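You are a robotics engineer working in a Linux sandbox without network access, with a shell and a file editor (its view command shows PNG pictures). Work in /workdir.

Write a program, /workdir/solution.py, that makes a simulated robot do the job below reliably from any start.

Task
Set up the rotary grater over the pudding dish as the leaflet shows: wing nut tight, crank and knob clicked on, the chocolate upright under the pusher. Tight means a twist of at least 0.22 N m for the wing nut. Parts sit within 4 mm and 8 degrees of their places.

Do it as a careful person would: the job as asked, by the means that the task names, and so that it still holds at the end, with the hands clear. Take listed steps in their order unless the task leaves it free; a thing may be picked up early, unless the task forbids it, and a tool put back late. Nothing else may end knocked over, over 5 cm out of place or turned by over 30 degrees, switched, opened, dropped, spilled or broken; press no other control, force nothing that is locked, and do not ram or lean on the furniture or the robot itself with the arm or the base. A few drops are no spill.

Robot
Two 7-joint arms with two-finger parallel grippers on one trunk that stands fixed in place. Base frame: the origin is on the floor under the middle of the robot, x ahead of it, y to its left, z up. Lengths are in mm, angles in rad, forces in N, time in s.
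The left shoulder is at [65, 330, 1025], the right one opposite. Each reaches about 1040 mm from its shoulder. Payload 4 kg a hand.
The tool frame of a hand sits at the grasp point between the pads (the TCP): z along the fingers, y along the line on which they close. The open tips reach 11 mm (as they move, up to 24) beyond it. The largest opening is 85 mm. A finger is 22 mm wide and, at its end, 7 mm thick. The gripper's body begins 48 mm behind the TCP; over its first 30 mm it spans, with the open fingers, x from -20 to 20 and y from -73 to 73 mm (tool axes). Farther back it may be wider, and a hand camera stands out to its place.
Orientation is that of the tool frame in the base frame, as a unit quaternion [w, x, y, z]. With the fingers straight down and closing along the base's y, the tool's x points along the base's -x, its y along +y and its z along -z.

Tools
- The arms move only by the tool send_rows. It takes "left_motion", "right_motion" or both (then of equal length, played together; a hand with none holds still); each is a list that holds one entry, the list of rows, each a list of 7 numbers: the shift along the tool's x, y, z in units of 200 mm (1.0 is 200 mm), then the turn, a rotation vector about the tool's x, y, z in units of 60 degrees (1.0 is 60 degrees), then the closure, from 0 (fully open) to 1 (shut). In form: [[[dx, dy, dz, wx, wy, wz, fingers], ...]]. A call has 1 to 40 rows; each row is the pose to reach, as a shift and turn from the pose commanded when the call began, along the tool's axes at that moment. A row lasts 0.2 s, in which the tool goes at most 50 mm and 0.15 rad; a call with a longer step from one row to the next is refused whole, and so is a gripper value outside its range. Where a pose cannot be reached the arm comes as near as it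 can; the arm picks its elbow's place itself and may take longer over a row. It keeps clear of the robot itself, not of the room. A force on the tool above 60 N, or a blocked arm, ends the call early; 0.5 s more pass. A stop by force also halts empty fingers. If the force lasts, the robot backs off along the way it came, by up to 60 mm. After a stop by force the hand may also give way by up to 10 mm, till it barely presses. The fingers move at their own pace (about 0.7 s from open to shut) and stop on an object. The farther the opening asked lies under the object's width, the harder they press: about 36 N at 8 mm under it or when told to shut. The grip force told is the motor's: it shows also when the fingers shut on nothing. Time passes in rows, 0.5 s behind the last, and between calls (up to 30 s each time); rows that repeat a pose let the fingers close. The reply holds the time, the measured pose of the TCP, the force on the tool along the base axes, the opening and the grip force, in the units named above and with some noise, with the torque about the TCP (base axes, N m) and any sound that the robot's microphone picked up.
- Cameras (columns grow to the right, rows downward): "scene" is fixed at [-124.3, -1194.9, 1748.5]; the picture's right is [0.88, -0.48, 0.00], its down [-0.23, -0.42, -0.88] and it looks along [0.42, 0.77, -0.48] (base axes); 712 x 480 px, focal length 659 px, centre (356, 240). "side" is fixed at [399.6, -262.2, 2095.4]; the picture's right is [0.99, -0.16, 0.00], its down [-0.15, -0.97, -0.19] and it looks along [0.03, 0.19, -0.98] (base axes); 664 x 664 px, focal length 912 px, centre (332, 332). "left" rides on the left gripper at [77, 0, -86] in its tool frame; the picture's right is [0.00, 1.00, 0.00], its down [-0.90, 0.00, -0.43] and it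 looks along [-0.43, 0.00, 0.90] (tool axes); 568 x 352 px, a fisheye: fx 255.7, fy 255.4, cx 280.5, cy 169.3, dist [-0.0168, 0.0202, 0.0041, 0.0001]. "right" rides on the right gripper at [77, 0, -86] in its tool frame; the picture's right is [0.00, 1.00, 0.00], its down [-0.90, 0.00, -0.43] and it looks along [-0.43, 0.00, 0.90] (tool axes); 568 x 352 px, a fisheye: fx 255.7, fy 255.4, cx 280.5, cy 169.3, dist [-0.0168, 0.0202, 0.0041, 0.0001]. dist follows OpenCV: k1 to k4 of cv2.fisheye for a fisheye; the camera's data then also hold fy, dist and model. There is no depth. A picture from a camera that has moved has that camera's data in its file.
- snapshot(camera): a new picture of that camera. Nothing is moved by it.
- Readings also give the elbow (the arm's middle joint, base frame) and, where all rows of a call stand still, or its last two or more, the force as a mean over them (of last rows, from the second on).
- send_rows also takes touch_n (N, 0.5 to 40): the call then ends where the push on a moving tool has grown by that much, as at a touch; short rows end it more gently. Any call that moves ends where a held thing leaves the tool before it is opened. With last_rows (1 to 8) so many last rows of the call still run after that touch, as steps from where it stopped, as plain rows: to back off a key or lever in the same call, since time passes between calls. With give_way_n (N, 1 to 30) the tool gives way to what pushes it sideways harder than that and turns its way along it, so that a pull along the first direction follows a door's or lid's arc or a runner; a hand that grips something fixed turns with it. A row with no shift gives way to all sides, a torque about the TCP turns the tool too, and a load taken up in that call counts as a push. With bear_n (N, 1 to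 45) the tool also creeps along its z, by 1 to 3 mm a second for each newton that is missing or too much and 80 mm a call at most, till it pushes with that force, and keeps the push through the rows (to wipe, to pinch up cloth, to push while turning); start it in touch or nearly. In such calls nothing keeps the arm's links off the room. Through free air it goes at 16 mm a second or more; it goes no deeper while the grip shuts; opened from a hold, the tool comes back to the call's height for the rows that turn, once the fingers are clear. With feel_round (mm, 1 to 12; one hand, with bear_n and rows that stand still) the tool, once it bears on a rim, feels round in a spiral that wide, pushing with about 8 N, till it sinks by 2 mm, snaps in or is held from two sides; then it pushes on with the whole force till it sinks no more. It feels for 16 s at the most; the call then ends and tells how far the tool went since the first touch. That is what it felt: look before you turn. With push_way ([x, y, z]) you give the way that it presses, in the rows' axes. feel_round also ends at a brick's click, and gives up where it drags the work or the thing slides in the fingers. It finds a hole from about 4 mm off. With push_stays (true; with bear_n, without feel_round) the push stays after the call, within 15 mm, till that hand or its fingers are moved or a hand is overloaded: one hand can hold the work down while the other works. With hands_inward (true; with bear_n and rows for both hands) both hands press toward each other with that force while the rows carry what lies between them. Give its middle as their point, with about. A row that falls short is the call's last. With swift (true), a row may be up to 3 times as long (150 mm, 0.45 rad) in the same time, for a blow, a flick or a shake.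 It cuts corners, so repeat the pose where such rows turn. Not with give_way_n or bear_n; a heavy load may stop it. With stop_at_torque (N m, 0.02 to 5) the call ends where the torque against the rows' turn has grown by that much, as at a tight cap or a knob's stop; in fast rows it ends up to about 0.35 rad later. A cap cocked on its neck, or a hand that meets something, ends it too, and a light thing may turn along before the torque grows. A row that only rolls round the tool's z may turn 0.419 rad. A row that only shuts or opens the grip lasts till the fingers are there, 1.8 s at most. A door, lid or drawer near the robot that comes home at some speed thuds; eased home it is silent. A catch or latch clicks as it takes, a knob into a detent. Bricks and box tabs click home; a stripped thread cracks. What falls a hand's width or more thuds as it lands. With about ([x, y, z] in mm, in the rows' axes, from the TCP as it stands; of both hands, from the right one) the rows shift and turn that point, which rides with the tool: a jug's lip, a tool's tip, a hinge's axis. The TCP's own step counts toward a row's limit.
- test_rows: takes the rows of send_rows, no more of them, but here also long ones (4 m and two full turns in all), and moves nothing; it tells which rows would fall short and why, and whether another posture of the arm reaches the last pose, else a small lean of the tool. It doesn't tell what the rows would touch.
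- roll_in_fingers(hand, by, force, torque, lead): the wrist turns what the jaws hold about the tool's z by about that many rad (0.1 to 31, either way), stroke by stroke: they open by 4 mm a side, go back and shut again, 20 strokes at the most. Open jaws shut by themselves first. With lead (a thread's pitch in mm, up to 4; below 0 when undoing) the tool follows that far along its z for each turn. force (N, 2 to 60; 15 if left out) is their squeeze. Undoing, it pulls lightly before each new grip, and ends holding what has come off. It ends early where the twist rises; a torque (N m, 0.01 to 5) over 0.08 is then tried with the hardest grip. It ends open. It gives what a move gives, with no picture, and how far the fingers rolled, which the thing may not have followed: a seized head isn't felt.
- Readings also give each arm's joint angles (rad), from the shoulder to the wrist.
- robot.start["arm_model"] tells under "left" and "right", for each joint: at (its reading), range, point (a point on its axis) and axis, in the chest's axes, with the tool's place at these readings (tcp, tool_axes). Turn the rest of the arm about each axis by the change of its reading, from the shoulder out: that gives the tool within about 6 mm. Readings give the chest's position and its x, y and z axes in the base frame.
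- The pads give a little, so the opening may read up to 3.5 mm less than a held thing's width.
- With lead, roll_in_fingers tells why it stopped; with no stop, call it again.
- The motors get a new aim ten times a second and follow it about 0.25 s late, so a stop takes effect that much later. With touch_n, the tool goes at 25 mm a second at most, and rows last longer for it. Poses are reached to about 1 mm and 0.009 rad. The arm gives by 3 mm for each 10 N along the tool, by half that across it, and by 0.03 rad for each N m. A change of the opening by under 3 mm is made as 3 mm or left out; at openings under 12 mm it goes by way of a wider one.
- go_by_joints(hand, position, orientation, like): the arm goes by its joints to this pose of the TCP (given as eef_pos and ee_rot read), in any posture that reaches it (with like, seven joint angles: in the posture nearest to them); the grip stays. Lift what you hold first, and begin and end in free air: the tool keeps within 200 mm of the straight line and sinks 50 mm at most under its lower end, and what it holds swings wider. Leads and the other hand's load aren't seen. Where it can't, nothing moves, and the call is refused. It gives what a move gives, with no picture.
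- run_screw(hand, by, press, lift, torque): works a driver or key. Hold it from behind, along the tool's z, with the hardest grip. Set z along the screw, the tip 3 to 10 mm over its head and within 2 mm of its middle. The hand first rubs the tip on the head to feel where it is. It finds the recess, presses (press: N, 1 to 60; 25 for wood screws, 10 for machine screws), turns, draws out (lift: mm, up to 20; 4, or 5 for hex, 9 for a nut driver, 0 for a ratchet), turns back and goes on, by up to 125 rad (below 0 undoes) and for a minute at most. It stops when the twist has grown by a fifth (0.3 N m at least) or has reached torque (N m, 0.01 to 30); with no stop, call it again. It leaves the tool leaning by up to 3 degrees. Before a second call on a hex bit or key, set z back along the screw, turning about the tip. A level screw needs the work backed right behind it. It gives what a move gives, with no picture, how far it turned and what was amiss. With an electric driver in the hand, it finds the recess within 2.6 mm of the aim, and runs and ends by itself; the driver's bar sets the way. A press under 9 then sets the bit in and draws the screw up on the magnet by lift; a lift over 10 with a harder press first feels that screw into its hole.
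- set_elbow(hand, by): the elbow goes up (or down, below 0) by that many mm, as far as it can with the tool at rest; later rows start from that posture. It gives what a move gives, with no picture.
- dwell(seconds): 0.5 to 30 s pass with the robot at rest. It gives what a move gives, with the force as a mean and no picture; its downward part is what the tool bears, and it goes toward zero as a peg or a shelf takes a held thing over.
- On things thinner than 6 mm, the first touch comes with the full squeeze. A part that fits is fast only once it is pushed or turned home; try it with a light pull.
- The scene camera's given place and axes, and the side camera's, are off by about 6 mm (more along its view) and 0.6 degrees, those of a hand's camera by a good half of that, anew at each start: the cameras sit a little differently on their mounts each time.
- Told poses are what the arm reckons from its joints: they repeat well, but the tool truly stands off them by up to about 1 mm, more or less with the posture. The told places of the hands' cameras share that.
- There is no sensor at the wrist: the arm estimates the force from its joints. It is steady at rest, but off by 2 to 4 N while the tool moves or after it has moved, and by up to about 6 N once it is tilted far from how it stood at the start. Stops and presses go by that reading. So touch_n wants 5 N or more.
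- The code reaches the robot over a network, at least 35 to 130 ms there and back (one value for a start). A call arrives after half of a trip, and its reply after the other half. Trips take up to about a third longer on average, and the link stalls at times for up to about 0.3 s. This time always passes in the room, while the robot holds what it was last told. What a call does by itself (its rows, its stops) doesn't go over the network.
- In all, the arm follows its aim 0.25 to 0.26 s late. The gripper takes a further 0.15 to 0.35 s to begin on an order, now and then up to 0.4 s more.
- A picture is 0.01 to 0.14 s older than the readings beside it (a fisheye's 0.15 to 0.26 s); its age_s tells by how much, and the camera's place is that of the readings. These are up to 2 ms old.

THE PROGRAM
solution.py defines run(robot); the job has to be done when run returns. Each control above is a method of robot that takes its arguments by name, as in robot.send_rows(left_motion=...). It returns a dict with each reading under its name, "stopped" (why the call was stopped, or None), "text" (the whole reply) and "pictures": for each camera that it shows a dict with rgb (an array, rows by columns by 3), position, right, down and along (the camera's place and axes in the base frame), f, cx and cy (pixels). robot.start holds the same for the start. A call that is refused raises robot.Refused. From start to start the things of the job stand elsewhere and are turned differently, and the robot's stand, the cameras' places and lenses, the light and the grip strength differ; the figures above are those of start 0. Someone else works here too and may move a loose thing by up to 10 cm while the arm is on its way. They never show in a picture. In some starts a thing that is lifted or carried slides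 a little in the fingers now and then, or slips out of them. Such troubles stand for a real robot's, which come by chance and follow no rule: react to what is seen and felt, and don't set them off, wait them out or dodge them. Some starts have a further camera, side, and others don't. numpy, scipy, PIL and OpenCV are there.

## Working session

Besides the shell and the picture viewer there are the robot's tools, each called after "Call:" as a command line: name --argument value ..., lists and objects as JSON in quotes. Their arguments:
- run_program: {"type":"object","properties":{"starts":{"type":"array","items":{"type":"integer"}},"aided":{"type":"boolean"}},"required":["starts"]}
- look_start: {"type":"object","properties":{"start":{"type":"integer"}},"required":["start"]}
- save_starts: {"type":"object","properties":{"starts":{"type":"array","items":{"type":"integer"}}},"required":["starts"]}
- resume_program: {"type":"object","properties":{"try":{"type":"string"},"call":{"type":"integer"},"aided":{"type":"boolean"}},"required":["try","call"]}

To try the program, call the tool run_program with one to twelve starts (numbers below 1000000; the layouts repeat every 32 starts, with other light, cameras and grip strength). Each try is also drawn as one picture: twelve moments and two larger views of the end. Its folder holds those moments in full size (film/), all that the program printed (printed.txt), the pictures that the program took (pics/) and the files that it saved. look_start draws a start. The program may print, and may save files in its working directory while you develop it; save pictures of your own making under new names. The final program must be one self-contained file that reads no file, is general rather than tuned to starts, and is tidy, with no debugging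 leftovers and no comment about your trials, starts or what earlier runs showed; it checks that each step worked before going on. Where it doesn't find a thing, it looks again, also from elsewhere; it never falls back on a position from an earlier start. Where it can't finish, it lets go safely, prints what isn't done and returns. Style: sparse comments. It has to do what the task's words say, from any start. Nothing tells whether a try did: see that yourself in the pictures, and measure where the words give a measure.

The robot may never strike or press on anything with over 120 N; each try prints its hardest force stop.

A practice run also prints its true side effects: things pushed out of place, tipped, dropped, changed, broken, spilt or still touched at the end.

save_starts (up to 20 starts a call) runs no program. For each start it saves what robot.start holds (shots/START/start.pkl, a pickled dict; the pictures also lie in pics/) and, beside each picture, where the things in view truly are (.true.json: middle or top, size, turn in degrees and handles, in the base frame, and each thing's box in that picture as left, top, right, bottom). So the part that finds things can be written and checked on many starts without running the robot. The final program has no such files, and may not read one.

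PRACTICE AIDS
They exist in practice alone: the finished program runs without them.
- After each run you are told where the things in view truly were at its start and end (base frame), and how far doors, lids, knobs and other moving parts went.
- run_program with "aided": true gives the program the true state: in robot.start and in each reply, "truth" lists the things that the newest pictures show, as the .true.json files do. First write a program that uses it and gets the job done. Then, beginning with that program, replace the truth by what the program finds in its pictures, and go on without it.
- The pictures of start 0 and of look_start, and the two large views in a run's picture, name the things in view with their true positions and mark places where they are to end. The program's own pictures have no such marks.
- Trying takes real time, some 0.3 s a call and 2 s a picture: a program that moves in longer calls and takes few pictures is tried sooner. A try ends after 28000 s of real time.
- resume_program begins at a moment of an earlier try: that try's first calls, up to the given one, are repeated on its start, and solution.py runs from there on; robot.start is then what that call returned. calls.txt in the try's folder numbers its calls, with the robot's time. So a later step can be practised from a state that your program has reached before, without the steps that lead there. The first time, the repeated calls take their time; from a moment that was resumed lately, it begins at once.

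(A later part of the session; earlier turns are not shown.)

```bash
cd /workdir && cat src/j_watch.py; cat v/ch.py; cat dev.py | head -80
```

```text
# ---------------------------------------------------------------- keeping track of the things

SURVEY = ((60, 100, -60), (200, 110, -45), (200, 270, 0), (190, 420, 45), (50, 420, 90), (50, 270, 30))
LEFT_SURVEY = ((60, 400, 30), (170, 440, -45), (110, 250, 0))
LARGE, SMALL = ("base", "housing", "drum", "dish", "hopper", "crank", "pusher"), ("chocolate", "knob", "washer", "nut")
NEAR_ALIKE = {"knob": shift(z=35) @ DOWN, "hopper": turn(EZ, 90), "pusher": turn(EZ, 90)}
IN_FINGERS, SLIPPED = vec(0.7, 0.3, 0.7, 0.5, 1.5, 0.5), vec(1.5, 0.4, 1.5, 1, 3, 1)
SEATED = vec(1.5, 1.5, 1.5, 3, 3, 3)


class Watch(Cell):
    def __init__(self, robot):
        super().__init__(robot)
        self.missing, self.ruled_out = set(LARGE + SMALL), defaultdict(list)
        self.oriented = False

    def assembly(self):
        return {name: T for name, T in self.at.items() if name not in self.loose and name != "rest"}

    def aloft(self, name):
        return centre(name, self.at[name])[2] > COUNTER + 100

    def known(self):
        gone = self.missing | (set(self.assembly()) if "base" in self.missing else set())
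        return {name: T for name, T in self.at.items() if name not in gone}

    def put(self, name, T):
        """Note a thing's new pose; what is mounted on the base goes with it."""
        if name == "base" and name in self.at:
            change = T @ inv(self.at[name])
            self.at.update({part: change @ A for part, A in self.assembly().items()})
        self.at[name] = T
        self.missing.discard(name)

    def calibrate(self, arm, views):
        for attempt in range(4):
            mount = camera_mount([view.pic for view in views]) if views else None
            if mount is not None:
                return self.remount(arm, views, mount)
            views += self.survey(arm, [(120, 400 - 90 * attempt, 40 * attempt)])
        raise Trouble(f"the {arm.side} camera doesn't show its fingers")

    def remount(self, arm, views, mount):
        arm.mount = mount
        for view in views:
            view.mount = mount

    def get_bearings(self):
        """Find the counter, tune the hands' cameras and find the parts."""
        self.corner = find_hob([arm.view(self.reply) for arm in self.arms])
        if self.corner is None:
            self.corner = find_hob([View(self.robot.snapshot(camera="scene")["pictures"]["scene"], screen=np.zeros((0, 3, 3)))])
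        if self.corner is None:
            raise Trouble("the counter isn't in sight")
        self.room, seen = kitchen(self.corner), {}
        for arm, stops in ((self.left, LEFT_SURVEY), (self.right, SURVEY)):
            seen[arm] = self.survey(arm, stops)
            self.calibrate(arm, seen[arm])
        views = seen[self.left] + seen[self.right]
        self.recognise(views, LARGE)
        for arm in (self.right, self.left, self.right) if self.at else ():
            self.remount(arm, seen[arm], camera_lean(seen[arm], self.at))
            for name, T in self.at.items():
                self.at[name] = refit(views, name, T, self.at).pose
        doubtful, self.oriented = self.recognise(views, LARGE) + self.recognise(views, SMALL), True
        self.confirm_finds(doubtful)

    def recognise(self, views, names, any_way=False):
        """Search the pictures for those of these things that are missing; gives the doubtful finds."""
        names, doubtful = [name for name in names if name in self.missing], []
        if not names or not views:
            return doubtful
        masked = {name: T for name, T in self.known().items() if name != "base" or not any_way}
        scan = Scan(views, self.corner + (-60, -60), self.corner + (330, 540), masked)
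        for name in names:
            ways = [(k, 0) for k in range(len(rests(name)) if any_way or name == "knob" else 1)]
            ways += [(k, PLATE) for k, _ in ways if any_way and name != "base"]
            match = search(scan, views, name, self.known(), ways, self.ruled_out[name])
            if match.share > 0.5:
                self.put(name, self.right_way_round(views, match.pose) if name == "base" else match.pose)
                doubtful += [name] * int(match.share < 0.62 or any_way)
                if name == "drum" and not any_way:
                    self.at["rest"] = shift(*apply(match.pose, (0, 0, 51))[:2], COUNTER) @ turn(EZ, heading(match.pose[:3, 2]))
        return doubtful

    def right_way_round(self, views, T):
        """The base's plate looks the same from both ends; what stands on it tells them apart."""
        mounted = [MESH[name].at(inv(self.at["base"]) @ A) for name, A in self.assembly().items() if name != "base"]
        fittings, hiding = sum(mounted, base_fittings()), screens(views, "base", T, self.known())
        T = max((T @ S for S in spins(2)), key=lambda A: fit(views, fittings, A, ON_COUNTER / 5, None, hiding, FINE).share)
        return refit(views, "base", T, self.known()).pose

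    def confirm_finds(self, names):
        for name in names:
            views = self.look_closely(centre(name, self.at[name]))
            if views and not self.locate(views[0], name):
                self.ruled_out[name].append(self.at[name])

    def find_missing(self):
        """Look for the missing things round where they were, then all over the counter."""
        spots = [centre(name, self.at[name])[:2] - self.corner for name in self.missing & set(self.at)]
        near = [(*np.clip(p + (0, 45 * np.sign(yaw)), 0, (260, 480)), yaw) for p in spots for yaw in (-70, 0, 70)]
        arm = self.left if near and self.parked(self.right) else self.right
        rounds = [(arm, near), (self.other(arm), near), (self.right, SURVEY), (self.left, [(x, y, -yaw) for x, y, yaw in SURVEY])]
        views = []
        for arm, stops in rounds:
            if self.missing and stops:
                views = self.survey(arm, stops) + views[:6]
                for any_way in (False, True, True):
                    self.confirm_finds(self.recognise(views, LARGE + SMALL, any_way))
        self.ruled_out.clear()

    def locate(self, view, name):
        """Take a loose part's pose anew from a close picture; false if it isn't there."""
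        T = self.at[name]
        match = polish([view], name, refit([view], name, T, self.at, reaches=WIDE), self.at)
        if name in NEAR_ALIKE and (name != "knob" or abs(T[2, 2]) < 0.5):
            rival = moved(resting(name, match.pose @ NEAR_ALIKE[name]), PLATE * EZ * (centre(name, T)[2] > COUNTER + PLATE + 9))
            match = max(match, polish([view], name, refit([view], name, rival, self.at), self.at), key=share)
        if match.share < (0.5 if right_colour([view], name, match.pose, self.at) else 0.75):
            self.missing.add(name)
            return False
        self.put(name, match.pose)
        return True

    def locate_assembly(self, view, focus):
        """Take the pose of the base and all on it anew, going most by what is near the focus."""
        base = self.at["base"]
        parts = {name: inv(base) @ T for name, T in self.assembly().items()}
        firm = scene({name: T for name, T in parts.items() if name not in ("crank", "knob", "chocolate", "pusher")})
        hiding = [[view.screen] + [apply(T, MESH[name].tris) for name, T in self.at.items() if name not in parts or name == "crank"]]
        level = shift(*base[:2, 3], COUNTER) @ turn(EZ, heading(base[:3, 0]))
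        match = fit([view], firm, level, vec(4, 4, 0.15, 0.03, 0.03, 1.5), pose(focus), hiding, WIDE, 60)
        if match.share > 0.4:
            self.put("base", match.pose)
        elif match.share < 0.22 and match.length > 25:
            self.missing.add("base")
            raise Trouble("the base isn't where it was")

    def locate_in_hand(self, view, arm):
        """Take the held part's pose in the fingers anew; it may have slid down or turned between the pads."""
        name, T = arm.holds, arm.T
        mesh, hiding = MESH[name], screens([view], name, T @ arm.held, self.at)
        pads = T @ shift(z=tip_reach(arm.opening) - 8)
        match = fit([view], mesh, T @ arm.held, IN_FINGERS, pads, hiding, FINE)
        if match.share < 0.68:
            down = unit(-T[2, :3] * vec(1, 0, 1) + 0.01 * EZ)
            slides = [d * down for d in (0, 4, 8, 12, 17)] + [-4 * down, 4 * np.cross(EY, down), -4 * np.cross(EY, down)]
            best = 0.1
            for slide, turned, twisted in product(slides, (0, -8, 8, -18, 18), (0, -8, 8) if name == "knob" else (0,)):
                start = pads @ nudge(np.r_[slide, twisted, turned, 0]) @ inv(pads) @ T @ arm.held
                slipped = fit([view], mesh, start, SLIPPED, pads, hiding, WIDE[2:])
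                far, swung = gap(inv(pads) @ slipped.pose @ inv(T @ arm.held) @ pads, np.eye(4))
                gain = slipped.share - match.share - min(0.015 * far + 0.01 * swung, 0.2)
                if gain > best and slipped.share > 0.5:
                    best, found = gain, slipped
            if best > 0.1:
                # depth shows only in the part's size, so a small change of it counts for nothing
                sight = unit(centre(name, self.at[name]) - view.T[:3, 3])
                deeper, doubt = (centre(name, found.pose) - centre(name, self.at[name])) @ sight, 45 / RADIUS[name]
                match = found._replace(pose=moved(found.pose, -np.clip(deeper, -doubt, doubt) * sight))
        if match.share > 0.4:
            arm.held, self.at[name] = inv(T) @ match.pose, match.pose
        return match.share

    def locate_crank(self, view):
        """Take the crank's swing anew, from where its bare pin stands out from what lies behind it."""
        plumb, eye = self.at["housing"] @ SEATS["crank"].pose, view.T[:3, 3]
        hiding = np.concatenate(screens([view], "crank", self.at["crank"], self.at)[0] + [lathe((12.4, 0), (12.4, 19)).at(plumb).tris])

        def contrast(T):
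            axis = apply(T, [(PIN, 0, z) for z in range(9, 29)])
            P = axis[:, None] + np.arange(-6.25, 6.3, 0.5)[:, None] * unit(np.cross(T[:3, 2], axis[0] - eye))
            uv = view.project(P)
            seen = view.shows(uv).all(1) & ~hidden(P[:, 0], hiding, eye) & ~hidden(P[:, -1], hiding, eye)
            colour = (view.sample(view.channels, uv) * vec(0.3, 1, 1))[seen].sum(0) / (seen.sum() + 2)
            left, right = (np.linalg.norm(side.mean(0) - colour[5:-5].mean(0)) for side in (colour[:5], colour[-5:]))
            return np.sqrt(left * right)

        self.at["crank"] = max((plumb @ turn(EZ, swung) for swung in np.arange(-30, 30.1, 0.25)), key=contrast)
        return contrast(self.at["crank"])

    def locate_chocolate(self, views):
        """Take the chocolate's place along the drum anew and give its offset; in the dark chute only its hue shows it."""
        hopper = refit(views[:1], "hopper", self.at["hopper"], self.at, SEATED, WIDE[1:]).pose
        H, xs = moved(self.at["housing"], (hopper - self.at["hopper"])[:3, 3] * (1, 1, 0)), np.arange(-20, 20.1, 0.25)
        P = apply(H, plane(xs, np.arange(-8, 8.1, 0.5), SEATS["pusher"].pose[2, 3]))
        P = P[:, ~hidden(P[len(xs) // 2], apply(hopper, MESH["hopper"].tris), views[0].T[:3, 3])]
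        if not P.size:
            return 0
        light, red, yellow = np.mean([view.sample(view.channels, view.project(P)) for view in views], (0, 2)).T
        hue = (red - 0.6 * yellow) / np.maximum(light, np.median(light[np.abs(xs) < 6]) + 1e-3)
        offsets = np.arange(-5.75, 5.8, 0.25)
        inside = 11.2 - np.abs(xs - offsets[:, None])
        offset = offsets[(inside * np.exp(-0.5 * inside ** 2) @ hue).argmax()]
        self.at["chocolate"] = H @ shift(offset, 0, SEATS["pusher"].pose[2, 3] - 30)
        return offset

    def locate_wings(self, view):
        """Take the wing nut's turn anew, if the picture clearly shows another."""
        T, play = self.at["nut"], vec(0.4, 0.4, 1, 0.5, 0.5, 6)
        matches = [refit([view], "nut", T @ turn(EZ, turned), self.at, play) for turned in range(0, 180, 12)]
        if max(matches, key=share).share > max(matches[0].share + 0.15, 0.5):
            self.at["nut"] = max(matches, key=share).pose

    def watch(self, view):
        """Notice if a thing in the picture has been moved."""
        for name in self.loose - self.missing - {arm.holds for arm in self.arms} | {"base"}:
            T = self.at[name]
            if np.linalg.norm(centre(name, T) - view.T[:3, 3]) < 330 and not self.aloft(name):
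                match = refit([view], name, T, self.at, reaches=WIDE)
                if match.length > 1.5 * RADIUS[name] + 10 and match.share < 0.2:
                    self.missing.add(name)
from dev import *
for d in sorted(glob.glob('runs/03[0-9]_start*')):
    key=f"{int(d[5:8])}:{d.split('start')[1]}"
    if len(sys.argv)>1 and key.split(':')[0] not in sys.argv[1:]: continue
    try: S=load(key)
    except Exception: continue
    out=[]
    for s,v in S:
        if not s['truth']: continue
        T={t['name']:t for t in s['truth']}
        if 'chocolate chunk' in T and 'grater hopper' in T and 'chocolate' not in s['state']['loose']:
            c,h=T['chocolate chunk'],T['grater hopper']; R=s['state']['at']['housing'][:3,:3]
            p=T.get('grater pusher',{}); dr=T.get('grater drum',{})
            out.append(f"{s['tag'][-12:]} {(vec(*c['centre'])-h['centre'])@R} t{c.get('tilt')} y{wrap(c.get('yaw')-h.get('yaw'),90):.0f} pusher t{p.get('tilt')} z{p.get('centre',[0]*3)[2]} drum {dr.get('tilt')} {dr.get('yaw')} {dr.get('size')}")
    if out: print(key,out[0],'\n     ',out[-1])
print(c,dr,h)
import glob,pickle,json,sys
for f in sorted(glob.glob('/workdir/src/[a-z]_*.py')): exec(compile(open(f).read(),f,'exec'))
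from mont import mont
np.set_printoptions(precision=2,suppress=True,linewidth=160)
def step6(d): return pose(d[:3],rot(np.asarray(d[3:])/57.3))
def overlay(v,items,c=None,w=120,out=360,gam=0.7,screens=()):
    if c is None: c=v.project(apply(items[0][1],(items[0][0].tris.reshape(-1,3).min(0)+items[0][0].tris.reshape(-1,3).max(0))/2))
    sc=out/w
    M=np.array([[sc,0,out/2-sc*c[0]],[0,sc,out/2-sc*c[1]]])
    im=cv2.warpAffine(np.ascontiguousarray(v.pic['rgb'][...,::-1]),M,(out,out),flags=cv2.INTER_CUBIC)
    im=(255*(im/255.)**gam).astype(np.uint8)
    for m,T in items:
        idx,s,n,o=v.edge_points(m,T,screens,step=max(1,5/sc))
        P=m.edges[idx,0]+s*(m.edges[idx,1]-m.edges[idx,0])
        for q,oo in zip(v.project(apply(T,P))*sc+M[:,2],o):
            cv2.circle(im,(int(q[0]*16),int(q[1]*16)),10,(0,255,0) if oo else (255,255,0),-1,cv2.LINE_AA,4)
    return im
def shapefit(views,build,p0,fixed=(),iters=(6,4,3,2,2,1.5,1.5),mount=None,prior=3.,quiet=False,screens=()):
    """build(p)->(mesh,T); p dict; keys m0..m5 = mount of all views"""
    p=dict(p0); keys=[k for k in p if k not in fixed]
    def setm(p):
        if 'm0' in p:
            for v in views: v.mount=step6([p[f'm{i}'] for i in range(6)])
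    for reach in iters:
        setm(p); m,T=build(p); obs=[]
        for v in views:
            idx,s,n,o=v.edge_points(m,T,screens)
            if len(idx)==0: continue
            P=m.edges[idx,0]+s*(m.edges[idx,1]-m.edges[idx,0]); uv=v.project(apply(T,P))
            d,st=v.find_edges(uv,n,reach); obs.append((v,idx,s,n,uv+d[:,None]*n,st/(st+5)))
        def res(p):
            setm(p); m,T=build(p)
            return np.concatenate([((v.project(apply(T,m.edges[idx,0]+s*(m.edges[idx,1]-m.edges[idx,0])))-q)*n).sum(1) for v,idx,s,n,q,w in obs])
        w0=np.concatenate([o[-1] for o in obs]); r=res(p)
        J=np.stack([(res({**p,k:p[k]+0.01})-r)/0.01 for k in keys],1); dx=np.zeros(len(keys))
        off=np.array([p[k]-p0[k] for k in keys])
        for _ in range(6):
            e=r+J@dx; w=w0/(1+(e/(0.25*reach))**2)**2
            H=J.T@(J*w[:,None])+np.eye(len(keys))*10/prior**2
            dx=-np.linalg.solve(H,J.T@(w*r)+off*10/prior**2)
        for k,d in zip(keys,dx): p[k]+=d
    setm(p)
    if not quiet: print('n',len(r),'med',np.median(abs(e)).round(2),{k:round(float(v),2) for k,v in p.items()})
    return p
def load(run,pref=''):
    run=str(run); d=glob.glob(f'/workdir/runs/{int(run.split(":")[0]):03d}_start{run.split(":")[1] if ":" in run else "*"}')[0]
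    if glob.glob(d+'/shots.pkl'): S=pickle.load(open(d+'/shots.pkl','rb'))
    else:
        S=[]
        with open(d+'/log.pkl','rb') as f:
            while f.peek(1): S.append(pickle.load(f))
    def mk(s):
        c=s['cam']
        return View(s['pic'],s.get('mount'),apply(s[c],hand_screen(s['op'][c=='right'])) if c in('left','right') else None)
    return [(s,mk(s)) for s in S if s['tag'].startswith(pref)]
def start(s): return pickle.load(open(f'/workdir/shots/{s}/start.pkl','rb'))
def truth(s):
    T={}
    for f in glob.glob(f'/workdir/shots/{s}/pics/*.true.json'):
        for t in json.load(open(f))['things']: T[t['name']]=t
    return T
def stand(s):
    T=truth(s)
    for n,c in (('small burner cap',(569,-452)),('fridge door',(311,531)),('oven mode dial',(335,-429)),('front left knob',(443,-524))):
        if n in T: return np.array(T[n]['centre'][:2])-c
    return {2:vec(50,50),25:vec(50,100)}[s]
def rectify(v,x0,x1,y0,y1,z=900,res=1.):
    X,Y=np.meshgrid(np.arange(x1,x0,-res),np.arange(y1,y0,-res),indexing='ij')
    P=np.stack([X,Y,0*X+z],-1); uv=v.project(P); ok=v.shows(uv,1)&(apply(inv(v.T),P)[...,2]>0)
    return (v.sample(v.rgb,uv)*ok[...,None])[...,::-1].astype(np.uint8).copy()
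def wire(v,lines,sc=1.5):
    im=cv2.resize(np.ascontiguousarray(v.pic['rgb'][...,::-1]),None,fx=sc,fy=sc,interpolation=cv2.INTER_CUBIC); im=(255*(im/255.)**0.75).astype(np.uint8)
    for a,b in lines:
        P=np.linspace(a,b,40); ok=apply(inv(v.T),P)[:,2]>10
        if ok.sum()>1: cv2.polylines(im,[((v.project(P[ok])+0.5)*sc).astype(np.int32)],False,(0,255,0),1)
    return im
def boxlines(lo,hi):
    import itertools
    C=[np.array(c,float) for c in itertools.product(*zip(lo,hi))]
    return [(a,b) for i,a in enumerate(C) for b in C[i+1:] if (a!=b).sum()==1]
```

```bash
cd /workdir && for s in 1 4 7 8 10 14 15 16 17 18 21 22; do echo "== $s"; grep -E " sw " runs/035_start$s/trace.txt | tail -7 | head -4 | cut -c1-230; done
```

```text
== 1
[221 569s]      . send r [ 482.3 -102.5  959.1] F [-3.3 -0.7  3. ] Mz 0.4 sw -58 1352 op 46.4  
[222 571s]      . send r [ 476.4 -112.2  959.7] F [ 1.4  1.3 -0.8] Mz 0.21 sw 22 1464 op 46.4  
[223 572s]      . send r [ 477.3 -114.1  959.9] F [ 2.2  0.9 -0.1] Mz 0.28 sw 22 1464 op 15.9  
[224 577s]      . send r [ 481.4 -100.8  959.8] F [-3.4 -2.3  1.1] Mz 0.29 sw -58 1464 op 15.1 {'stop_at_torque': 0.7} 
== 4
[193 503s]      . send r [535.7  -7.5 959.5] F [2.3 0.1 1.1] Mz -0.19 sw -58 1254 op 45.6  
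[194 505s]      . send r [534.1 -25.5 959.2] F [-0.5 -2.7 -0.2] Mz 0.07 sw 58 1322 op 45.6  
[195 506s]      . send r [532.9 -24.7 959.1] F [-1.  -2.5 -0.3] Mz 0.1 sw 58 1322 op 32.9  
[196 516s]      . send r [535.2  -9.5 958.8] F [-0.5 -4.8  3. ] Mz -0.13 sw -59 1322 op 14.8 {'stop_at_torque': 0.7} 
== 7
[237 623s]      . send r [488.5  32.6 959.1] F [-0.1 -3.1  0.1] Mz 0.05 sw -58 1470 op 45.6  
[238 625s]      . send r [484.7  15.8 957.7] F [-4.2 -0.1  1.5] Mz -0.37 sw 21 1582 op 45.6  
[239 626s]      . send r [484.7  15.9 958.9] F [-3.5 -0.2  0.5] Mz -0.21 sw 21 1582 op 16.0  
[240 630s]      . send r [487.4  33.4 958.5] F [-3.  -3.6  0. ] Mz 0.1 sw -58 1582 op 15.2 {'stop_at_torque': 0.7} 
== 8
[196 539s]      . send r [505.  -90.7 958.8] F [-1.5  0.1 -0.8] Mz 0.23 sw -58 1323 op 45.5  
[197 541s]      . send r [ 498.8 -106.   957.9] F [-0.4 -0.4 -1.6] Mz 0.08 sw 21 1435 op 45.5  
[198 542s]      . send r [ 499.8 -106.6  959.1] F [-1.6  0.3 -1.3] Mz -0.04 sw 21 1435 op 16.1  
[199 547s]      . send r [504.2 -90.9 959.1] F [-2.3 -3.1 -2. ] Mz 0.57 sw -58 1435 op 15.2 {'stop_at_torque': 0.7} 
== 10
[183 522s]      . send r [469.8 -21.9 959.4] F [1.2 0.4 3.6] Mz -0.06 sw 58 1352 op 46.0  
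[184 523s]      . send r [469.4 -21.7 959.4] F [1.6 0.8 3.2] Mz -0.02 sw 58 1352 op 34.0  
[185 532s]      . send r [469.3  -3.6 958.8] F [ 2.6 -4.4  0.1] Mz -0.02 sw -58 1352 op 34.0 {'stop_at_torque': 0.7} 
[186 534s]      . send r [468.9  -2.3 959.5] F [1.3 0.7 0.6] Mz -0.05 sw -58 1352 op 46.5  
== 14
[223 608s]      . send r [482.8 -14.3 959.9] F [0.  1.  0.7] Mz -0.08 sw 58 1430 op 46.1  
[224 610s]      . send r [479.7 -15.8 960.5] F [1.4 4.1 2.3] Mz 0.03 sw 58 1430 op 34.1  
[225 617s]      . send r [480.2  -0.1 959.3] F [-5.3 -4.   0.3] Mz 0.09 sw -59 1430 op 34.1 {'stop_at_torque': 0.7} 
[226 619s]      . send r [480.2  -0.1 959.3] F [-1.5 -0.3  0.3] Mz 0.07 sw -59 1430 op 46.1  
== 15
[191 547s]      . send r [450.1 -37.8 959.9] F [ 0.6 -0.7  0.3] Mz 0.05 sw 57 1389 op 45.8  
[192 549s]      . send r [449.  -37.5 959.1] F [ 0.  -3.6  1.7] Mz 0.1 sw 59 1389 op 33.9  
[193 555s]      . send r [448.3 -19.9 958.6] F [ 1.1 -7.4 -0.8] Mz 0.12 sw -58 1389 op 33.9 {'stop_at_torque': 0.7} 
[194 557s]      . send r [448.3 -20.  958.6] F [ 1.6 -2.  -0.8] Mz 0.1 sw -58 1389 op 46.5  
== 16
[251 620s]      . send r [424.   -2.5 958.1] F [-2.7 -2.5 -0.6] Mz 0.45 sw -59 1273 op 46.5  
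[252 622s]      . send r [422.   -9.3 960.5] F [-2.2 -0.3  0.6] Mz 0.01 sw 19 1386 op 46.5  
[253 623s]      . send r [419.4 -12.9 959.3] F [-1.8 -1.   1.1] Mz 0.02 sw 19 1386 op 16.1  
[254 628s]      . send r [423.8  -1.8 958.9] F [-4.6 -5.3 -0.6] Mz 0.26 sw -59 1386 op 15.7 {'stop_at_torque': 0.7} 
== 17
[191 517s]      . send r [456.   -9.8 958.6] F [-0.6 -0.3  2.3] Mz 0.01 sw -59 1302 op 46.2  
[192 518s]      . send r [452.2 -18.6 960.8] F [-0.1 -1.1  0.7] Mz 0.04 sw 20 1415 op 46.2  
[193 520s]      . send r [452.  -20.4 959.5] F [0.8 0.6 2.4] Mz -0.27 sw 19 1415 op 15.9  
[194 525s]      . send r [454.9  -8.5 959.1] F [-3.3 -4.7  2.3] Mz -0.15 sw -58 1415 op 15.2 {'stop_at_torque': 0.7} 
== 18
[193 552s]      . send r [ 549.  -103.   960.1] F [0.  0.6 0.3] Mz 0.07 sw -59 1272 op 46.4  
[194 554s]      . send r [ 550.5 -112.6  958.7] F [-0.6  1.1  0.5] Mz 0.22 sw 21 1385 op 46.4  
[195 555s]      . send r [ 545.7 -114.8  958.9] F [-0.1  1.8  0.9] Mz 0.28 sw 20 1385 op 16.0  
[196 561s]      . send r [ 548.1 -102.8  959.7] F [-6.1 -1.  -1.3] Mz -0.04 sw -59 1385 op 15.2 {'stop_at_torque': 0.7} 
== 21
[194 554s]      . send r [419.  -27.9 959.4] F [-0.6 -0.1  0.6] Mz -0.22 sw 58 1368 op 46.0  
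[195 556s]      . send r [418.4 -28.6 959.3] F [-2.1 -0.5 -0.7] Mz -0.24 sw 58 1368 op 34.0  
[196 563s]      . send r [422.1  -9.7 958.5] F [-1.6 -3.7 -1.1] Mz 0.32 sw -58 1368 op 34.0 {'stop_at_torque': 0.7} 
[197 564s]      . send r [421.8  -9.  959. ] F [-1.4  0.7  0.9] Mz 0.11 sw -58 1368 op 45.6  
== 22
[193 528s]      . send r [440.9 -21.6 958.7] F [-1.5  0.3  0.8] Mz -0.52 sw 58 1363 op 46.0  
[194 530s]      . send r [440.  -21.5 960.3] F [-2.7  1.2  0.8] Mz -0.45 sw 58 1363 op 34.1  
[195 537s]      . send r [439.4  -2.5 959.9] F [-3.2 -2.   1.6] Mz -0.15 sw -59 1363 op 34.1 {'stop_at_torque': 0.7} 
[196 538s]      . send r [439.4  -2.5 960. ] F [-0.3  0.8  0.7] Mz -0.11 sw -59 1363 op 45.5  
```

```bash
cd /workdir && grep -n " sw " runs/035_start1/trace.txt | wc -l; W=200 ./tr.sh 035 1 218 262; cat tr.sh
```

```text
77
#!/bin/bash
# tr.sh RUN START [FROM TO] : without range, no call lines
f=/workdir/runs/$(printf %03d $1)_start$2/trace.txt
if [ -z "$3" ]; then grep -v '^\[[0-9]* [0-9]*s\] *\. ' $f; else awk -v a=$3 -v b=$4 '{n=substr($1,2)+0} n>=a && n<=b' $f; fi | sed -E 's/^\[([0-9]+) [0-9]+s\] +/\1 /; s/ +/ /g; s/\[ /[/g; s/ \]/]/g; s/; the commanded pose[^|]*//; s/the force on the tool changed by as much as was asked/TOUCH/; s/\(right hand\)|\(left hand\)//g' | cut -c1-${W:-190}awk: fatal: cannot open file `/workdir/runs/029_start1/trace.txt' for reading: No such file or directory
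```

```bash
cd /workdir && W=200 ./tr.sh 35 1 218 262
```

```text
218 . send r [481.9 -117.3 960.2] F [0.1 1.5 -0.4] Mz 0.2 sw 59 1352 op 45.9 
219 . send r [482.2 -119. 960.5] F [-0.1 0.9 1.9] Mz 0.16 sw 58 1352 op 34.0 
220 . send r [482.3 -102.5 959.1] F [3.1 -1.8 3.] Mz 0.47 sw -58 1352 op 34.0 {'stop_at_torque': 0.7} 
221 . send r [482.3 -102.5 959.1] F [-3.3 -0.7 3.] Mz 0.4 sw -58 1352 op 46.4 
222 . send r [476.4 -112.2 959.7] F [1.4 1.3 -0.8] Mz 0.21 sw 22 1464 op 46.4 
223 . send r [477.3 -114.1 959.9] F [2.2 0.9 -0.1] Mz 0.28 sw 22 1464 op 15.9 
224 . send r [481.4 -100.8 959.8] F [-3.4 -2.3 1.1] Mz 0.29 sw -58 1464 op 15.1 {'stop_at_torque': 0.7} 
225 . send r [481.8 -100. 959.5] F [-3.2 -0.6 1.2] Mz 0.41 sw -58 1464 op 45.9 
226 . send r [478.7 -103.2 959.7] F [-2.2 0.3 0.5] Mz 0.38 sw -40 1533 op 45.9 
227 . send r [467.1 -92.9 978.7] F [-1.3 0.3 1.] Mz 0.24 sw -40 1533 op 45.9 
227 step
227 next_move dish
227 next_move -> <dish left c20 w57 lean 30/30 cam 0.5 n6 to [546.5 -44.2 908.5]> True
227 seat <dish left c20 w57 lean 30/30 cam 0.5 n6 to [546.5 -44.2 908.5]>
227 take <dish left c20 w57 lean 30/30 cam 0.5 n6 to [546.5 -44.2 908.5]>
228 . go_b r [333.8 -262. 1116.3] F [-2. -0.5 1.9] Mz 0.33 op 45.9 
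229 . go_b r [150.5 -300.4 1149.9] F [-1.3 0.1 0.1] Mz -0.09 op 45.9 
230 . send l [150. 299.9 1150.1] F [-0.2 0. 0.3] Mz 0.16 op 69.1 
231 . go_b l [151. 39.9 1149.8] F [0.5 0.6 -1.5] Mz 0.03 op 69.1 
232 . go_b l [170.2 -26.6 1111.5] F [-0.6 1.3 -1.8] Mz 0.28 op 69.1 
233 . go_b l [472.3 -9.1 1010.5] F [-0.8 0.4 -0.1] Mz 0.11 op 69.1 
234 . go_b l [675.6 89.8 986.7] F [0.4 -1.4 0.1] Mz 0.15 op 69.1 
235 . go_b l [697.5 101.6 981.5] F [0.5 -1.1 1.1] Mz 0.34 op 69.1 
236 . send l [697.8 101.1 996.7] F [0.2 -1.3 0.2] Mz 0.41 op 69.1 
238 locate dish M(0.86,103.0) True moved [-0.7 -1.3 0.] 0.3deg err [-1.5 0.2 0.5] tilt 0 yaw -101.0
239 . send l [697.7 100.6 976.] F [0.4 -1.7 0.7] Mz 0.38 op 69.1 {'touch_n': 12} 
240 . send l [696.7 99.8 942.] F [-0.2 -0.7 1.] Mz 0.18 op 69.1 {'touch_n': 10} 
241 . send l [696.7 99.8 942.1] F [-0.2 -0.8 1.1] Mz 0.14 op 57.5 
242 . send l [696.9 99.8 967.4] F [-0.2 -0.7 -0.5] Mz 0.08 op 57.5 
243 . go_b l [697.4 101.3 981.4] F [0.4 -1. 0.4] Mz 0.31 op 57.5 
244 . go_b l [658.2 66.3 1000.3] F [0.7 0.4 -0.5] Mz -0.01 op 57.5 
245 . go_b l [620. 30.6 998.6] F [0.8 -0.8 0.7] Mz 0.15 op 57.5 
246 . go_b l [582.1 -5.4 1098.1] F [1.1 0.5 0.9] Mz -0.03 op 57.5 
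247 . go_b l [544.6 -41.5 1097.3] F [0.2 0.9 -0.7] Mz -0.26 op 57.5 
248 . go_b l [544.6 -40.4 976.] F [1.2 0.6 -0.1] Mz -0.01 op 57.5 
248 aim <dish left c20 w57 lean 30/30 cam 0.5 n6 to [546.5 -44.2 908.5]> 
250 locate_in_hand dish M(0.73,142.0) 0.65 moved [0.2 -0.8 -0.2] 0.3deg err [-0. 0.7 -0.2] tilt 0 yaw 166.0
250 locate_assembly base M(0.70,119.7204131657323) moved [-1.1 -1.9 0.] 0.4deg err [-0.6 -1. 0.4] tilt 0 yaw -91.0
250 insert left 
251 . send l [543.3 -41.5 973.9] F [0.9 0.4 0.3] Mz -0.06 op 57.5 {'touch_n': 10} 
252 . send l [543.7 -40.4 950.9] F [2.1 1.3 1.1] Mz -0.01 op 57.5 {'touch_n': 7} stopped in row 20 : TOUCH
252 insert -> True
252 let_go left
253 . send l [543.7 -40.4 950.9] F [1.7 0.4 0.5] Mz -0.06 op 61.6 
254 . send l [543.7 -40.4 950.9] F [1.7 0.5 0.5] Mz -0.06 op 67.5 
255 . send l [543.4 -40.4 985.9] F [0.7 0.1 0.8] Mz -0.1 op 67.5 {'touch_n': 15} 
257 sits dish M(0.81,117.0) moved [-0.6 1.3 1.9] 4.1deg err [-0.4 -0.2 -0.2] tilt 0 yaw 166.0
257 step
257 next_move drum
257 next_move -> <drum left c37 w52 lean 10/10 cam -0.2 n4 to [543.4 -162.6 1007.5]> True
257 seat <drum left c37 w52 lean 10/10 cam -0.2 n4 to [543.4 -162.6 1007.5]>
257 take <drum left c37 w52 lean 10/10 cam -0.2 n4 to [543.4 -162.6 1007.5]>
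258 . send l [543.4 -40.3 985.9] F [0.8 0.2 0.8] Mz -0.11 op 64.5 
259 . go_b l [574.5 -12.7 986.8] F [0.5 -0.1 0.2] Mz 0.0 op 64.5 
260 . go_b l [598.6 -12.4 992.9] F [0.8 0. 1.] Mz -0.01 op 64.5 
261 . go_b l [609. -14.9 996.6] F [-0.4 0.9 0.2] Mz 0.06 op 64.5 
262 . go_b l [652.1 -96. 1064.7] F [0.8 0.4 1.] Mz -0.1 op 64.5 
```

```bash
cd /workdir && cat src/g_arm.py; for r in 031 032; do for d in runs/${r}_*; do echo "$d: $(grep ' sw ' $d/trace.txt | tail -1 | cut -c1-120)"; done; done; grep -n "twist" -r src_*/m_job.py v/e*.py | head -20
```

```text
# ---------------------------------------------------------------- the arms

class Trouble(Exception):
    """A step went wrong and can be tried again."""


class Lost(Exception):
    """The job can't be finished."""


def between(A, B, s):
    return pose(A[:3, 3] + s * (B[:3, 3] - A[:3, 3]), A[:3, :3] @ rot(s * rotvec(inv(A) @ B)))


class Arm:
    def __init__(self, cell, side):
        self.cell, self.side = cell, side
        self.chain = Chain(cell.reply["arm_model"][side], vec(*cell.reply["chest position"]))
        self.mount = np.eye(4)
        self.closure = float(np.clip(1 - self.opening / 85, 0, 1))
        self.holds = self.held = self.width = None

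    def read(self, key):
        return np.array(self.cell.reply[f"{self.side}_{key}"], float)

    T = property(lambda self: read_pose(self.cell.reply, self.side))
    q = property(lambda self: self.read("joint angles"))
    force = property(lambda self: self.read("contact_force"))
    moment = property(lambda self: self.read("moment"))
    opening = property(lambda self: float(self.read("opening")))

    def rows(self, poses):
        steps = [inv(self.T) @ T for T in poses]
        return [[[*(D[:3, 3] / 200).tolist(), *(rotvec(D) / np.radians(60)).tolist(), self.closure] for D in steps]]

    def follow(self, poses, **options):
        """Through these poses, a row each; more rows where a step is too long for one."""
        path = []
        for A, B in zip([self.T, *poses], poses):
            far, turned = gap(A, B)
            n = int(max(far / 45, turned / 8.2)) + 1
            path += [between(A, B, k / n) for k in range(1, n + 1)]
        reply = self.cell.call("send_rows", **{self.side + "_motion": self.rows(path[:40])}, **options)
        return reply if len(path) <= 40 or self.mishap(reply) else self.follow(path[40:], **options)

    def move(self, T, step=25, rest=1, **options):
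        """Straight to T, `step` mm a row."""
        far, turned = gap(self.T, T)
        n = int(max(far / step, turned / 7)) + 1
        return self.follow([between(self.T, T, k / n) for k in range(1, n + 1)] + [T] * rest, **options)

    def slide(self, d, **options):
        return self.move(moved(self.T, d), **options)

    def go(self, T, **options):
        self.check(self.move(T, **options))

    def open_to(self, opening, T=None):
        self.closure = float(np.clip(1 - opening / 85, 0, 1))
        return self.follow([self.T if T is None else T] * 3)

    def hop(self, q, T=None, splits=2):
        """Through free air to the posture q."""
        T = self.chain.forward(q)[2][0] if T is None else T
        try:
            reply = self.cell.call("go_by_joints", hand=self.side, position=T[:3, 3].tolist(), orientation=quaternion(T), like=q.tolist())
        except self.cell.robot.Refused:
            if splits:
                self.hop(self.q + 0.45 * (q - self.q), None, splits - 1)
                return self.hop(q, T, splits - 1)
            reply = self.move(T)
        self.check(reply)

    def mishap(self, reply):
        if self.holds and self.opening < self.width - 5:
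            return f"the {self.holds} has slipped out of the fingers"
        if "out of reach" in reply["text"] or "leant on" in reply["text"]:
            return f"the {self.side} arm is hindered"
        return reply["stopped"]

    def check(self, reply):
        if self.mishap(reply):
            raise Trouble(self.mishap(reply))

    def view(self, reply):
        return View(reply["pictures"][self.side], self.mount, apply(self.T, hand_screen(self.opening)))

    def look(self):
        self.cell.call("dwell", seconds=0.5)
        return self.view(self.cell.robot.snapshot(camera=self.side))
runs/031_start11: [199 467s]      . send l [442.4   0.8 959.7] F [ 1.  -1.3  0.3] Mz 0.02 sw -17 751 op 45.9  left hand out of reach, appr
runs/031_start12: 
runs/031_start13: 
runs/031_start19: [158 391s]      . send r [449.9  -1.9 959.1] F [-1.9 -4.  -2.2] Mz 0.42 sw -58 862 op 45.6  
runs/031_start2: [207 500s]      . send l [ 463.    24.7 1003.1] F [2.6 0.9 1. ] Mz -0.32 sw -40 1514 op 45.5  
runs/031_start20: [189 457s]      . send r [ 476.4  105.6 1010.1] F [-0.1 -1.6  0.3] Mz -0.04 sw -39 1515 op 45.6  
runs/031_start23: [207 511s]      . send r [473.  -18.4 958. ] F [1.  0.  2.5] Mz -0.33 sw -58 1027 op 46.5  
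runs/031_start26: [205 471s]      . send r [ 395.2   75.9 1001.9] F [-1.9 -2.9 -0.7] Mz 0.21 sw -39 1500 op 46.4  
runs/031_start3: [202 489s]      . send r [446.6  64.7 979.4] F [ 1.2 -0.1 -0.1] Mz 0.06 sw -40 1533 op 46.0  
runs/031_start5: [179 447s]      . send r [414.8 126.9 978.2] F [-0.5  1.5  1.4] Mz 0.06 sw -40 1451 op 46.0  
runs/031_start8: 
runs/031_start9: 
runs/032_start0: [222 616s]      . send r [435.7 -45.3 978.4] F [-1.2  0.3 -1.7] Mz 0.2 sw -41 1711 op 45.9  
runs/032_start11: [214 597s]      . send r [ 361.7  -62.4 1071.5] F [ 0.9  0.9 -0.7] Mz -0.23 sw 15 1462 op 46.5 {'touch_n': 15} 
runs/032_start12: [233 607s]      . send r [ 447.7   66.9 1070.1] F [-0.8  4.1 -1. ] Mz -0.5 sw -40 1452 op 46.0 {'touch_n': 15} 
runs/032_start13: [197 565s]      . send r [433.6   9.2 976.8] F [ 1.3 -1.3 -0.2] Mz 0.03 sw -39 1482 op 46.0  
runs/032_start18: [227 619s]      . send r [ 514.8  -75.8 1001. ] F [ 0.1  1.  -0.3] Mz 0.12 sw -40 1824 op 45.6 {'touch_n': 15} 
runs/032_start19: [189 562s]      . send r [ 413.6   26.8 1000.7] F [-0.2 -4.4 -1.9] Mz 0.36 sw -40 1515 op 46.3 {'touch_n': 15} 
runs/032_start2: [207 598s]      . send r [ 464.8   24.7 1001.5] F [ 0.3  2.2 -0.4] Mz -0.01 sw -39 1465 op 46.4 {'touch_n': 15} 
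runs/032_start23: [214 607s]      . send r [455.3  -6.8 976.1] F [2.1 0.6 2.2] Mz -0.45 sw -39 1468 op 46.0  
runs/032_start26: [214 600s]      . send r [ 428.8   19.  1069.8] F [-3.9 -0.9 -1.7] Mz 0.11 sw -40 1500 op 46.4 {'touch_n': 15} 
runs/032_start6: [221 605s]      . send r [ 548.5   57.6 1001.7] F [-0.6  0.5  1. ] Mz -0.14 sw -39 1532 op 46.3 {'touch_n': 15} 
runs/032_start8: [244 633s]      . send r [ 467.9  -66.1 1000.8] F [-0.5 -0.6 -2.2] Mz 0.17 sw -40 1484 op 46.0 {'touch_n': 15} 
runs/032_start9: [202 572s]      . send r [ 439.7  -48.6 1005.4] F [-0.2 -0.8  1.8] Mz 0.35 sw -40 1514 op 46.4 {'touch_n': 15} 
src_032/m_job.py:170:        def twist():
src_032/m_job.py:186:            loaded, lag = twist(), 11 if arm.opening < 20 else np.clip(wings - start + 4, 60, 85)
src_032/m_job.py:191:            self.tight = loaded - twist() > TIGHT and self.screwed > 4 * 360
src_035/m_job.py:182:        def twist():
src_035/m_job.py:202:            loaded, lag = twist(), 11 if arm.opening < 20 else np.clip(wings - start + 4, 60, 85)
src_035/m_job.py:207:            self.tight = loaded - twist() > TIGHT and self.screwed > 4 * 360
```

```bash
cd /workdir && ls runs/035_start1 runs/035_start1/pics | head -30; ls runs | head -40; ls runs/01[2-7]*; cat mkp.sh; ls p*.py
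```

```text
runs/035_start1:
calls.txt
film
film.png
log.pkl
pics
printed.txt
q.pkl
solution.py
steps.pkl
trace.txt

runs/035_start1/pics:
000_left.json
000_left.png
000_right.json
000_right.png
000_scene.json
000_scene.png
000_side.json
000_side.png
008_left.json
008_left.png
011_left.json
011_left.png
015_left.json
015_left.png
027_right.json
027_right.png
030_right.json
003_start0
004_start0
005_start0
006_start0
007_start6
008_start0
009_start0
010_start0
011_start0
012_start0
013_start0
014_start0
015_start0
016_start0
017_start0
018_start0
019_start0
020_start0
021_start0
022_start0
023_start23
024_start0
025_start0
026_start0
027_start0
028_start0
029_start0
029_start11
029_start13
029_start18
029_start2
029_start23
029_start26
029_start28
029_start29
029_start3
029_start6
029_start9
030_start2
031_start11
runs/012_start0:
calls.txt
film
film.png
pics
printed.txt
shots.pkl
solution.py

runs/013_start0:
calls.txt
film
film.png
pics
printed.txt
shots.pkl
solution.py

runs/014_start0:
calls.txt
film
film.png
pics
printed.txt
shots.pkl
solution.py

runs/015_start0:
calls.txt
film
film.png
pics
printed.txt
shots.pkl
solution.py

runs/016_start0:
calls.txt
film
film.png
pics
printed.txt
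shots.pkl
solution.py

runs/017_start0:
calls.txt
film
film.png
pics
printed.txt
shots.pkl
solution.py
#!/bin/sh
cat src/[a-h]_*.py plib.py $1 > solution.py
p1.py
p10.py
p11.py
p12.py
p13.py
p14.py
p15.py
p16.py
p2.py
p3.py
p4.py
p5.py
p6.py
p7.py
p8.py
p9.py
plib.py
```

```bash
cd /workdir && grep -l "stop_at_torque" p*.py; for r in 012 013 014; do echo == $r; cut -c1-200 runs/${r}_start0/printed.txt | tail -45; done
```

```text
p4.py
== 012
7 down6 t 166.0 right [450.3 -62.7 952.8] z [ 0.5  -0.01 -0.86] F [0.7 2.  0.9] M [ 0.02 -0.06  0.12] op 20.8 35.5
8 down7 t 167.2 right [450.3 -62.6 952.3] z [ 0.5  -0.01 -0.86] F [-1.5 -0.5  6. ] M [ 0.08 -0.01  0.18] op 20.8 35.8
  ! 9 send_rows stopped in row 3 (right hand): the force on the tool changed by as much as was asked; the commanded pose now lies on the row's line, as far along as the tool got ["stopped in row 3 (ri
9 down8 t 168.4 right [450.3 -62.6 952.3] z [ 0.51 -0.01 -0.86] F [-1.3 -0.1  2.6] M [0.07 0.04 0.18] op 20.8 35.5
    truth grater base [499.0, -32.0, 927.0] -90.0 0 {}
    truth thick washer [456.0, -63.0, 929.0] 145.0 0 {}
    truth thick washer [456.0, -63.0, 929.0] 145.0 0 {}
   posture [-0.96  0.16 -0.99  2.08 -0.47  0.78  1.42] slack 0.45 clear [92.96]
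  ! 18 go_by_joints stopped (right hand): the force on the tool passed its limit at 74 N (the readings are from after the stop); the commanded pose is now the measured one ['stops so far: 1, the harde
  ! 19 send_rows None ['stops so far: 1, the hardest at 74 N']
  ! 20 send_rows None ['stops so far: 1, the hardest at 74 N']
  ! 22 send_rows None ['stops so far: 1, the hardest at 74 N']
  ! 23 send_rows None ['stops so far: 1, the hardest at 74 N']
23 at t 188.0 right [ 415.8 -208.3  928.2] z [ 0.21  0.45 -0.87] F [0.9 2.6 4.1] M [-0.42  0.4   0.05] op 35.3 0.0
  ! 25 send_rows None ['stops so far: 1, the hardest at 74 N']
25 grip t 189.9 right [ 415.8 -208.3  928.3] z [ 0.21  0.45 -0.87] F [0.9 2.5 4.1] M [-0.42  0.41  0.06] op 15.8 35.7
  ! 27 send_rows None ['stops so far: 1, the hardest at 74 N']
27 lift t 191.8 right [ 416.  -208.3  998.4] z [ 0.21  0.45 -0.87] F [-1.6  0.9  0.5] M [-0.08 -0.2  -0.21] op 15.8 35.9
    truth wing nut [419.0, -202.0, 979.0] -116.0 0 {}
   posture [ 0.58  0.09  0.    1.96 -0.04  0.57  0.06] slack 0.57 clear [124.01]
  ! 29 go_by_joints None ['stops so far: 1, the hardest at 74 N']
  ! 30 go_by_joints None ['stops so far: 1, the hardest at 74 N']
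  ! 31 send_rows None ['stops so far: 1, the hardest at 74 N']
  ! 33 send_rows None ['stops so far: 1, the hardest at 74 N']
  ! 34 send_rows None ['stops so far: 1, the hardest at 74 N']
35 hover2 t 201.8 right [450.9 -66.  974.8] z [ 0.4   0.29 -0.87] F [-0.4  0.2  2.1] M [0.01 0.02 0.  ] op 15.8 35.8
    truth wing nut [457.0, -62.0, 956.0] -145.0 0 {}
  ! 36 send_rows None ['stops so far: 1, the hardest at 74 N']
36 down0 t 202.9 right [451.3 -65.9 973.6] z [ 0.4   0.29 -0.87] F [0.3 0.6 1. ] M [0.05 0.1  0.02] op 15.8 36.0
  ! 37 send_rows None ['stops so far: 1, the hardest at 74 N']
37 down1 t 203.9 right [451.5 -65.7 971.1] z [ 0.4   0.29 -0.87] F [0.2 1.  2.5] M [-0.15  0.16  0.14] op 15.8 35.5
  ! 38 send_rows None ['stops so far: 1, the hardest at 74 N']
38 down2 t 204.9 right [451.6 -65.8 970.3] z [ 0.4   0.29 -0.87] F [-1.   0.8  2.8] M [-0.15  0.03  0.14] op 15.8 36.0
  ! 39 send_rows None ['stops so far: 1, the hardest at 74 N']
39 down3 t 205.9 right [451.5 -65.5 968.9] z [ 0.4   0.29 -0.87] F [0.4 1.3 3.2] M [-0.25  0.19  0.14] op 15.8 35.2
  ! 40 send_rows None ['stops so far: 1, the hardest at 74 N']
40 down4 t 206.9 right [451.7 -65.8 966.6] z [ 0.4   0.29 -0.87] F [-0.1  2.6  3.7] M [-0.42  0.14 -0.04] op 15.8 35.9
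  ! 41 send_rows None ['stops so far: 1, the hardest at 74 N']
41 down5 t 207.9 right [451.3 -65.9 965.7] z [ 0.4   0.29 -0.87] F [0.2 1.8 5.3] M [-0.37  0.22 -0.03] op 15.8 35.6
  ! 42 send_rows None ['stops so far: 1, the hardest at 74 N']
42 down6 t 208.9 right [451.5 -65.9 964.6] z [ 0.4   0.29 -0.87] F [1.  2.1 3.6] M [-0.26  0.23 -0.01] op 15.8 35.7
  ! 43 send_rows None ['stops so far: 1, the hardest at 74 N']
43 down7 t 209.9 right [451.5 -65.5 964.1] z [ 0.4   0.29 -0.87] F [-0.1  2.   6.4] M [-0.27  0.16 -0.03] op 15.8 35.7
    truth grater base [520.0, -51.0, 927.0] -107.0 0 {}
    truth wing nut [457.0, -62.0, 945.0] -145.0 0 {}
== 013
   posture [-0.96  0.16 -0.99  2.08 -0.47  0.78  1.42] slack 0.45 clear [46.85]
   route 4 [50.]
11 at t 188.7 right [ 415.1 -208.1  928.9] z [ 0.21  0.45 -0.87] F [-0.4  2.6  5.4] M [-0.53  0.08  0.07] op 35.3 0.1
13 grip t 190.5 right [ 415.4 -208.4  929. ] z [ 0.21  0.45 -0.87] F [-0.8  2.9  5.4] M [-0.55  0.03  0.02] op 15.8 36.0
15 lift t 192.4 right [ 414.9 -208.7  998.6] z [ 0.21  0.45 -0.87] F [ 0.8  2.3 -0.1] M [-0.12 -0.04  0.08] op 15.8 35.7
    truth wing nut [418.0, -203.0, 979.0] -116.0 0 {}
   posture [-1.54 -0.27 -1.83  1.93 -0.62  0.7   0.64] slack 0.6 clear [4.95]
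   route 2 [42.82]
23 hover2 t 200.8 right [450.7 -66.  975.9] z [ 0.41  0.29 -0.87] F [-0.3  1.9  1.7] M [-0.08 -0.03 -0.07] op 15.8 36.0
    truth wing nut [456.0, -62.0, 957.0] -145.0 1 {}
24 down0 t 201.9 right [450.9 -65.6 974.3] z [ 0.41  0.29 -0.87] F [-0.5  0.   1.3] M [ 0.28 -0.12 -0.02] op 15.8 35.6
25 down1 t 202.9 right [450.8 -65.4 972.8] z [ 0.41  0.29 -0.87] F [0.1 0.2 1.2] M [ 0.2   0.01 -0.07] op 15.8 36.2
26 down2 t 203.9 right [451.  -65.  971.6] z [ 0.41  0.29 -0.87] F [0.3 1.3 0.6] M [-0.02 -0.01 -0.03] op 15.8 35.5
27 down3 t 204.9 right [451.1 -65.5 970.2] z [ 0.41  0.29 -0.87] F [0.4 2.  2. ] M [-0.28 -0.02 -0.05] op 15.8 36.1
28 down4 t 205.9 right [451.2 -65.8 967.8] z [ 0.41  0.29 -0.87] F [-0.6 -0.1  2.8] M [-0.19 -0.07  0.05] op 15.8 35.8
29 down5 t 206.9 right [451.2 -65.8 967.8] z [ 0.41  0.28 -0.87] F [-3.3 -2.   6.7] M [-0.24 -0.04  0.04] op 15.8 35.8
    truth grater base [499.0, -32.0, 927.0] -90.0 0 {}
    truth wing nut [457.0, -62.0, 948.0] -145.0 0 {}
== 014
1 first t 212.1 right [451.9 -57.5 967.7] z [ 0.36 -0.34 -0.87] F [-1.6  0.7  4.2] M [-0.14 -0.13  0.04] op 15.8 35.6
    truth grater base [499.0, -32.0, 927.0] -90.0 0 {}
    truth wing nut [457.0, -62.0, 948.0] 136.0 0 {}
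6 stroke0 34.0 [-0.28  0.01  0.03] -45 t 222.1 right [451.6 -56.9 967. ] z [ 0.35 -0.35 -0.87] F [ 0.7 -2.5  2.5] M [-0.17 -0.37  0.19] op 34.0 35.8
    truth grater base [499.0, -32.0, 927.0] -90.0 0 {}
    truth wing nut [457.0, -62.0, 948.0] 45.0 0 {}
11 stroke1 15.8 [ 0.07 -0.38  0.01] -46 t 231.9 right [451.1 -56.7 966.8] z [ 0.35 -0.35 -0.87] F [-1.4  2.6  1. ] M [ 0.2  -0.29  0.17] op 15.8 36.1
    truth grater base [499.0, -32.0, 927.0] -90.0 0 {}
    truth wing nut [457.0, -62.0, 948.0] -45.0 0 {}
  ! 16 send_rows stopped in row 7 (right hand): the torque grew by the amount asked; the commanded pose is now the measured one ['stopped in row 7 (right hand): the torque grew by the amount asked; th
16 stroke2 34.0 [-0.13 -0.01 -0.12] 5 t 241.4 right [449.6 -62.9 966.4] z [ 0.49  0.04 -0.87] F [-0.1  0.1  2.2] M [-0.03  0.09  0.03] op 34.0 35.7
    truth grater base [499.0, -32.0, 927.0] -90.0 0 {}
    truth wing nut [457.0, -62.0, 947.0] -86.0 0 {}
```

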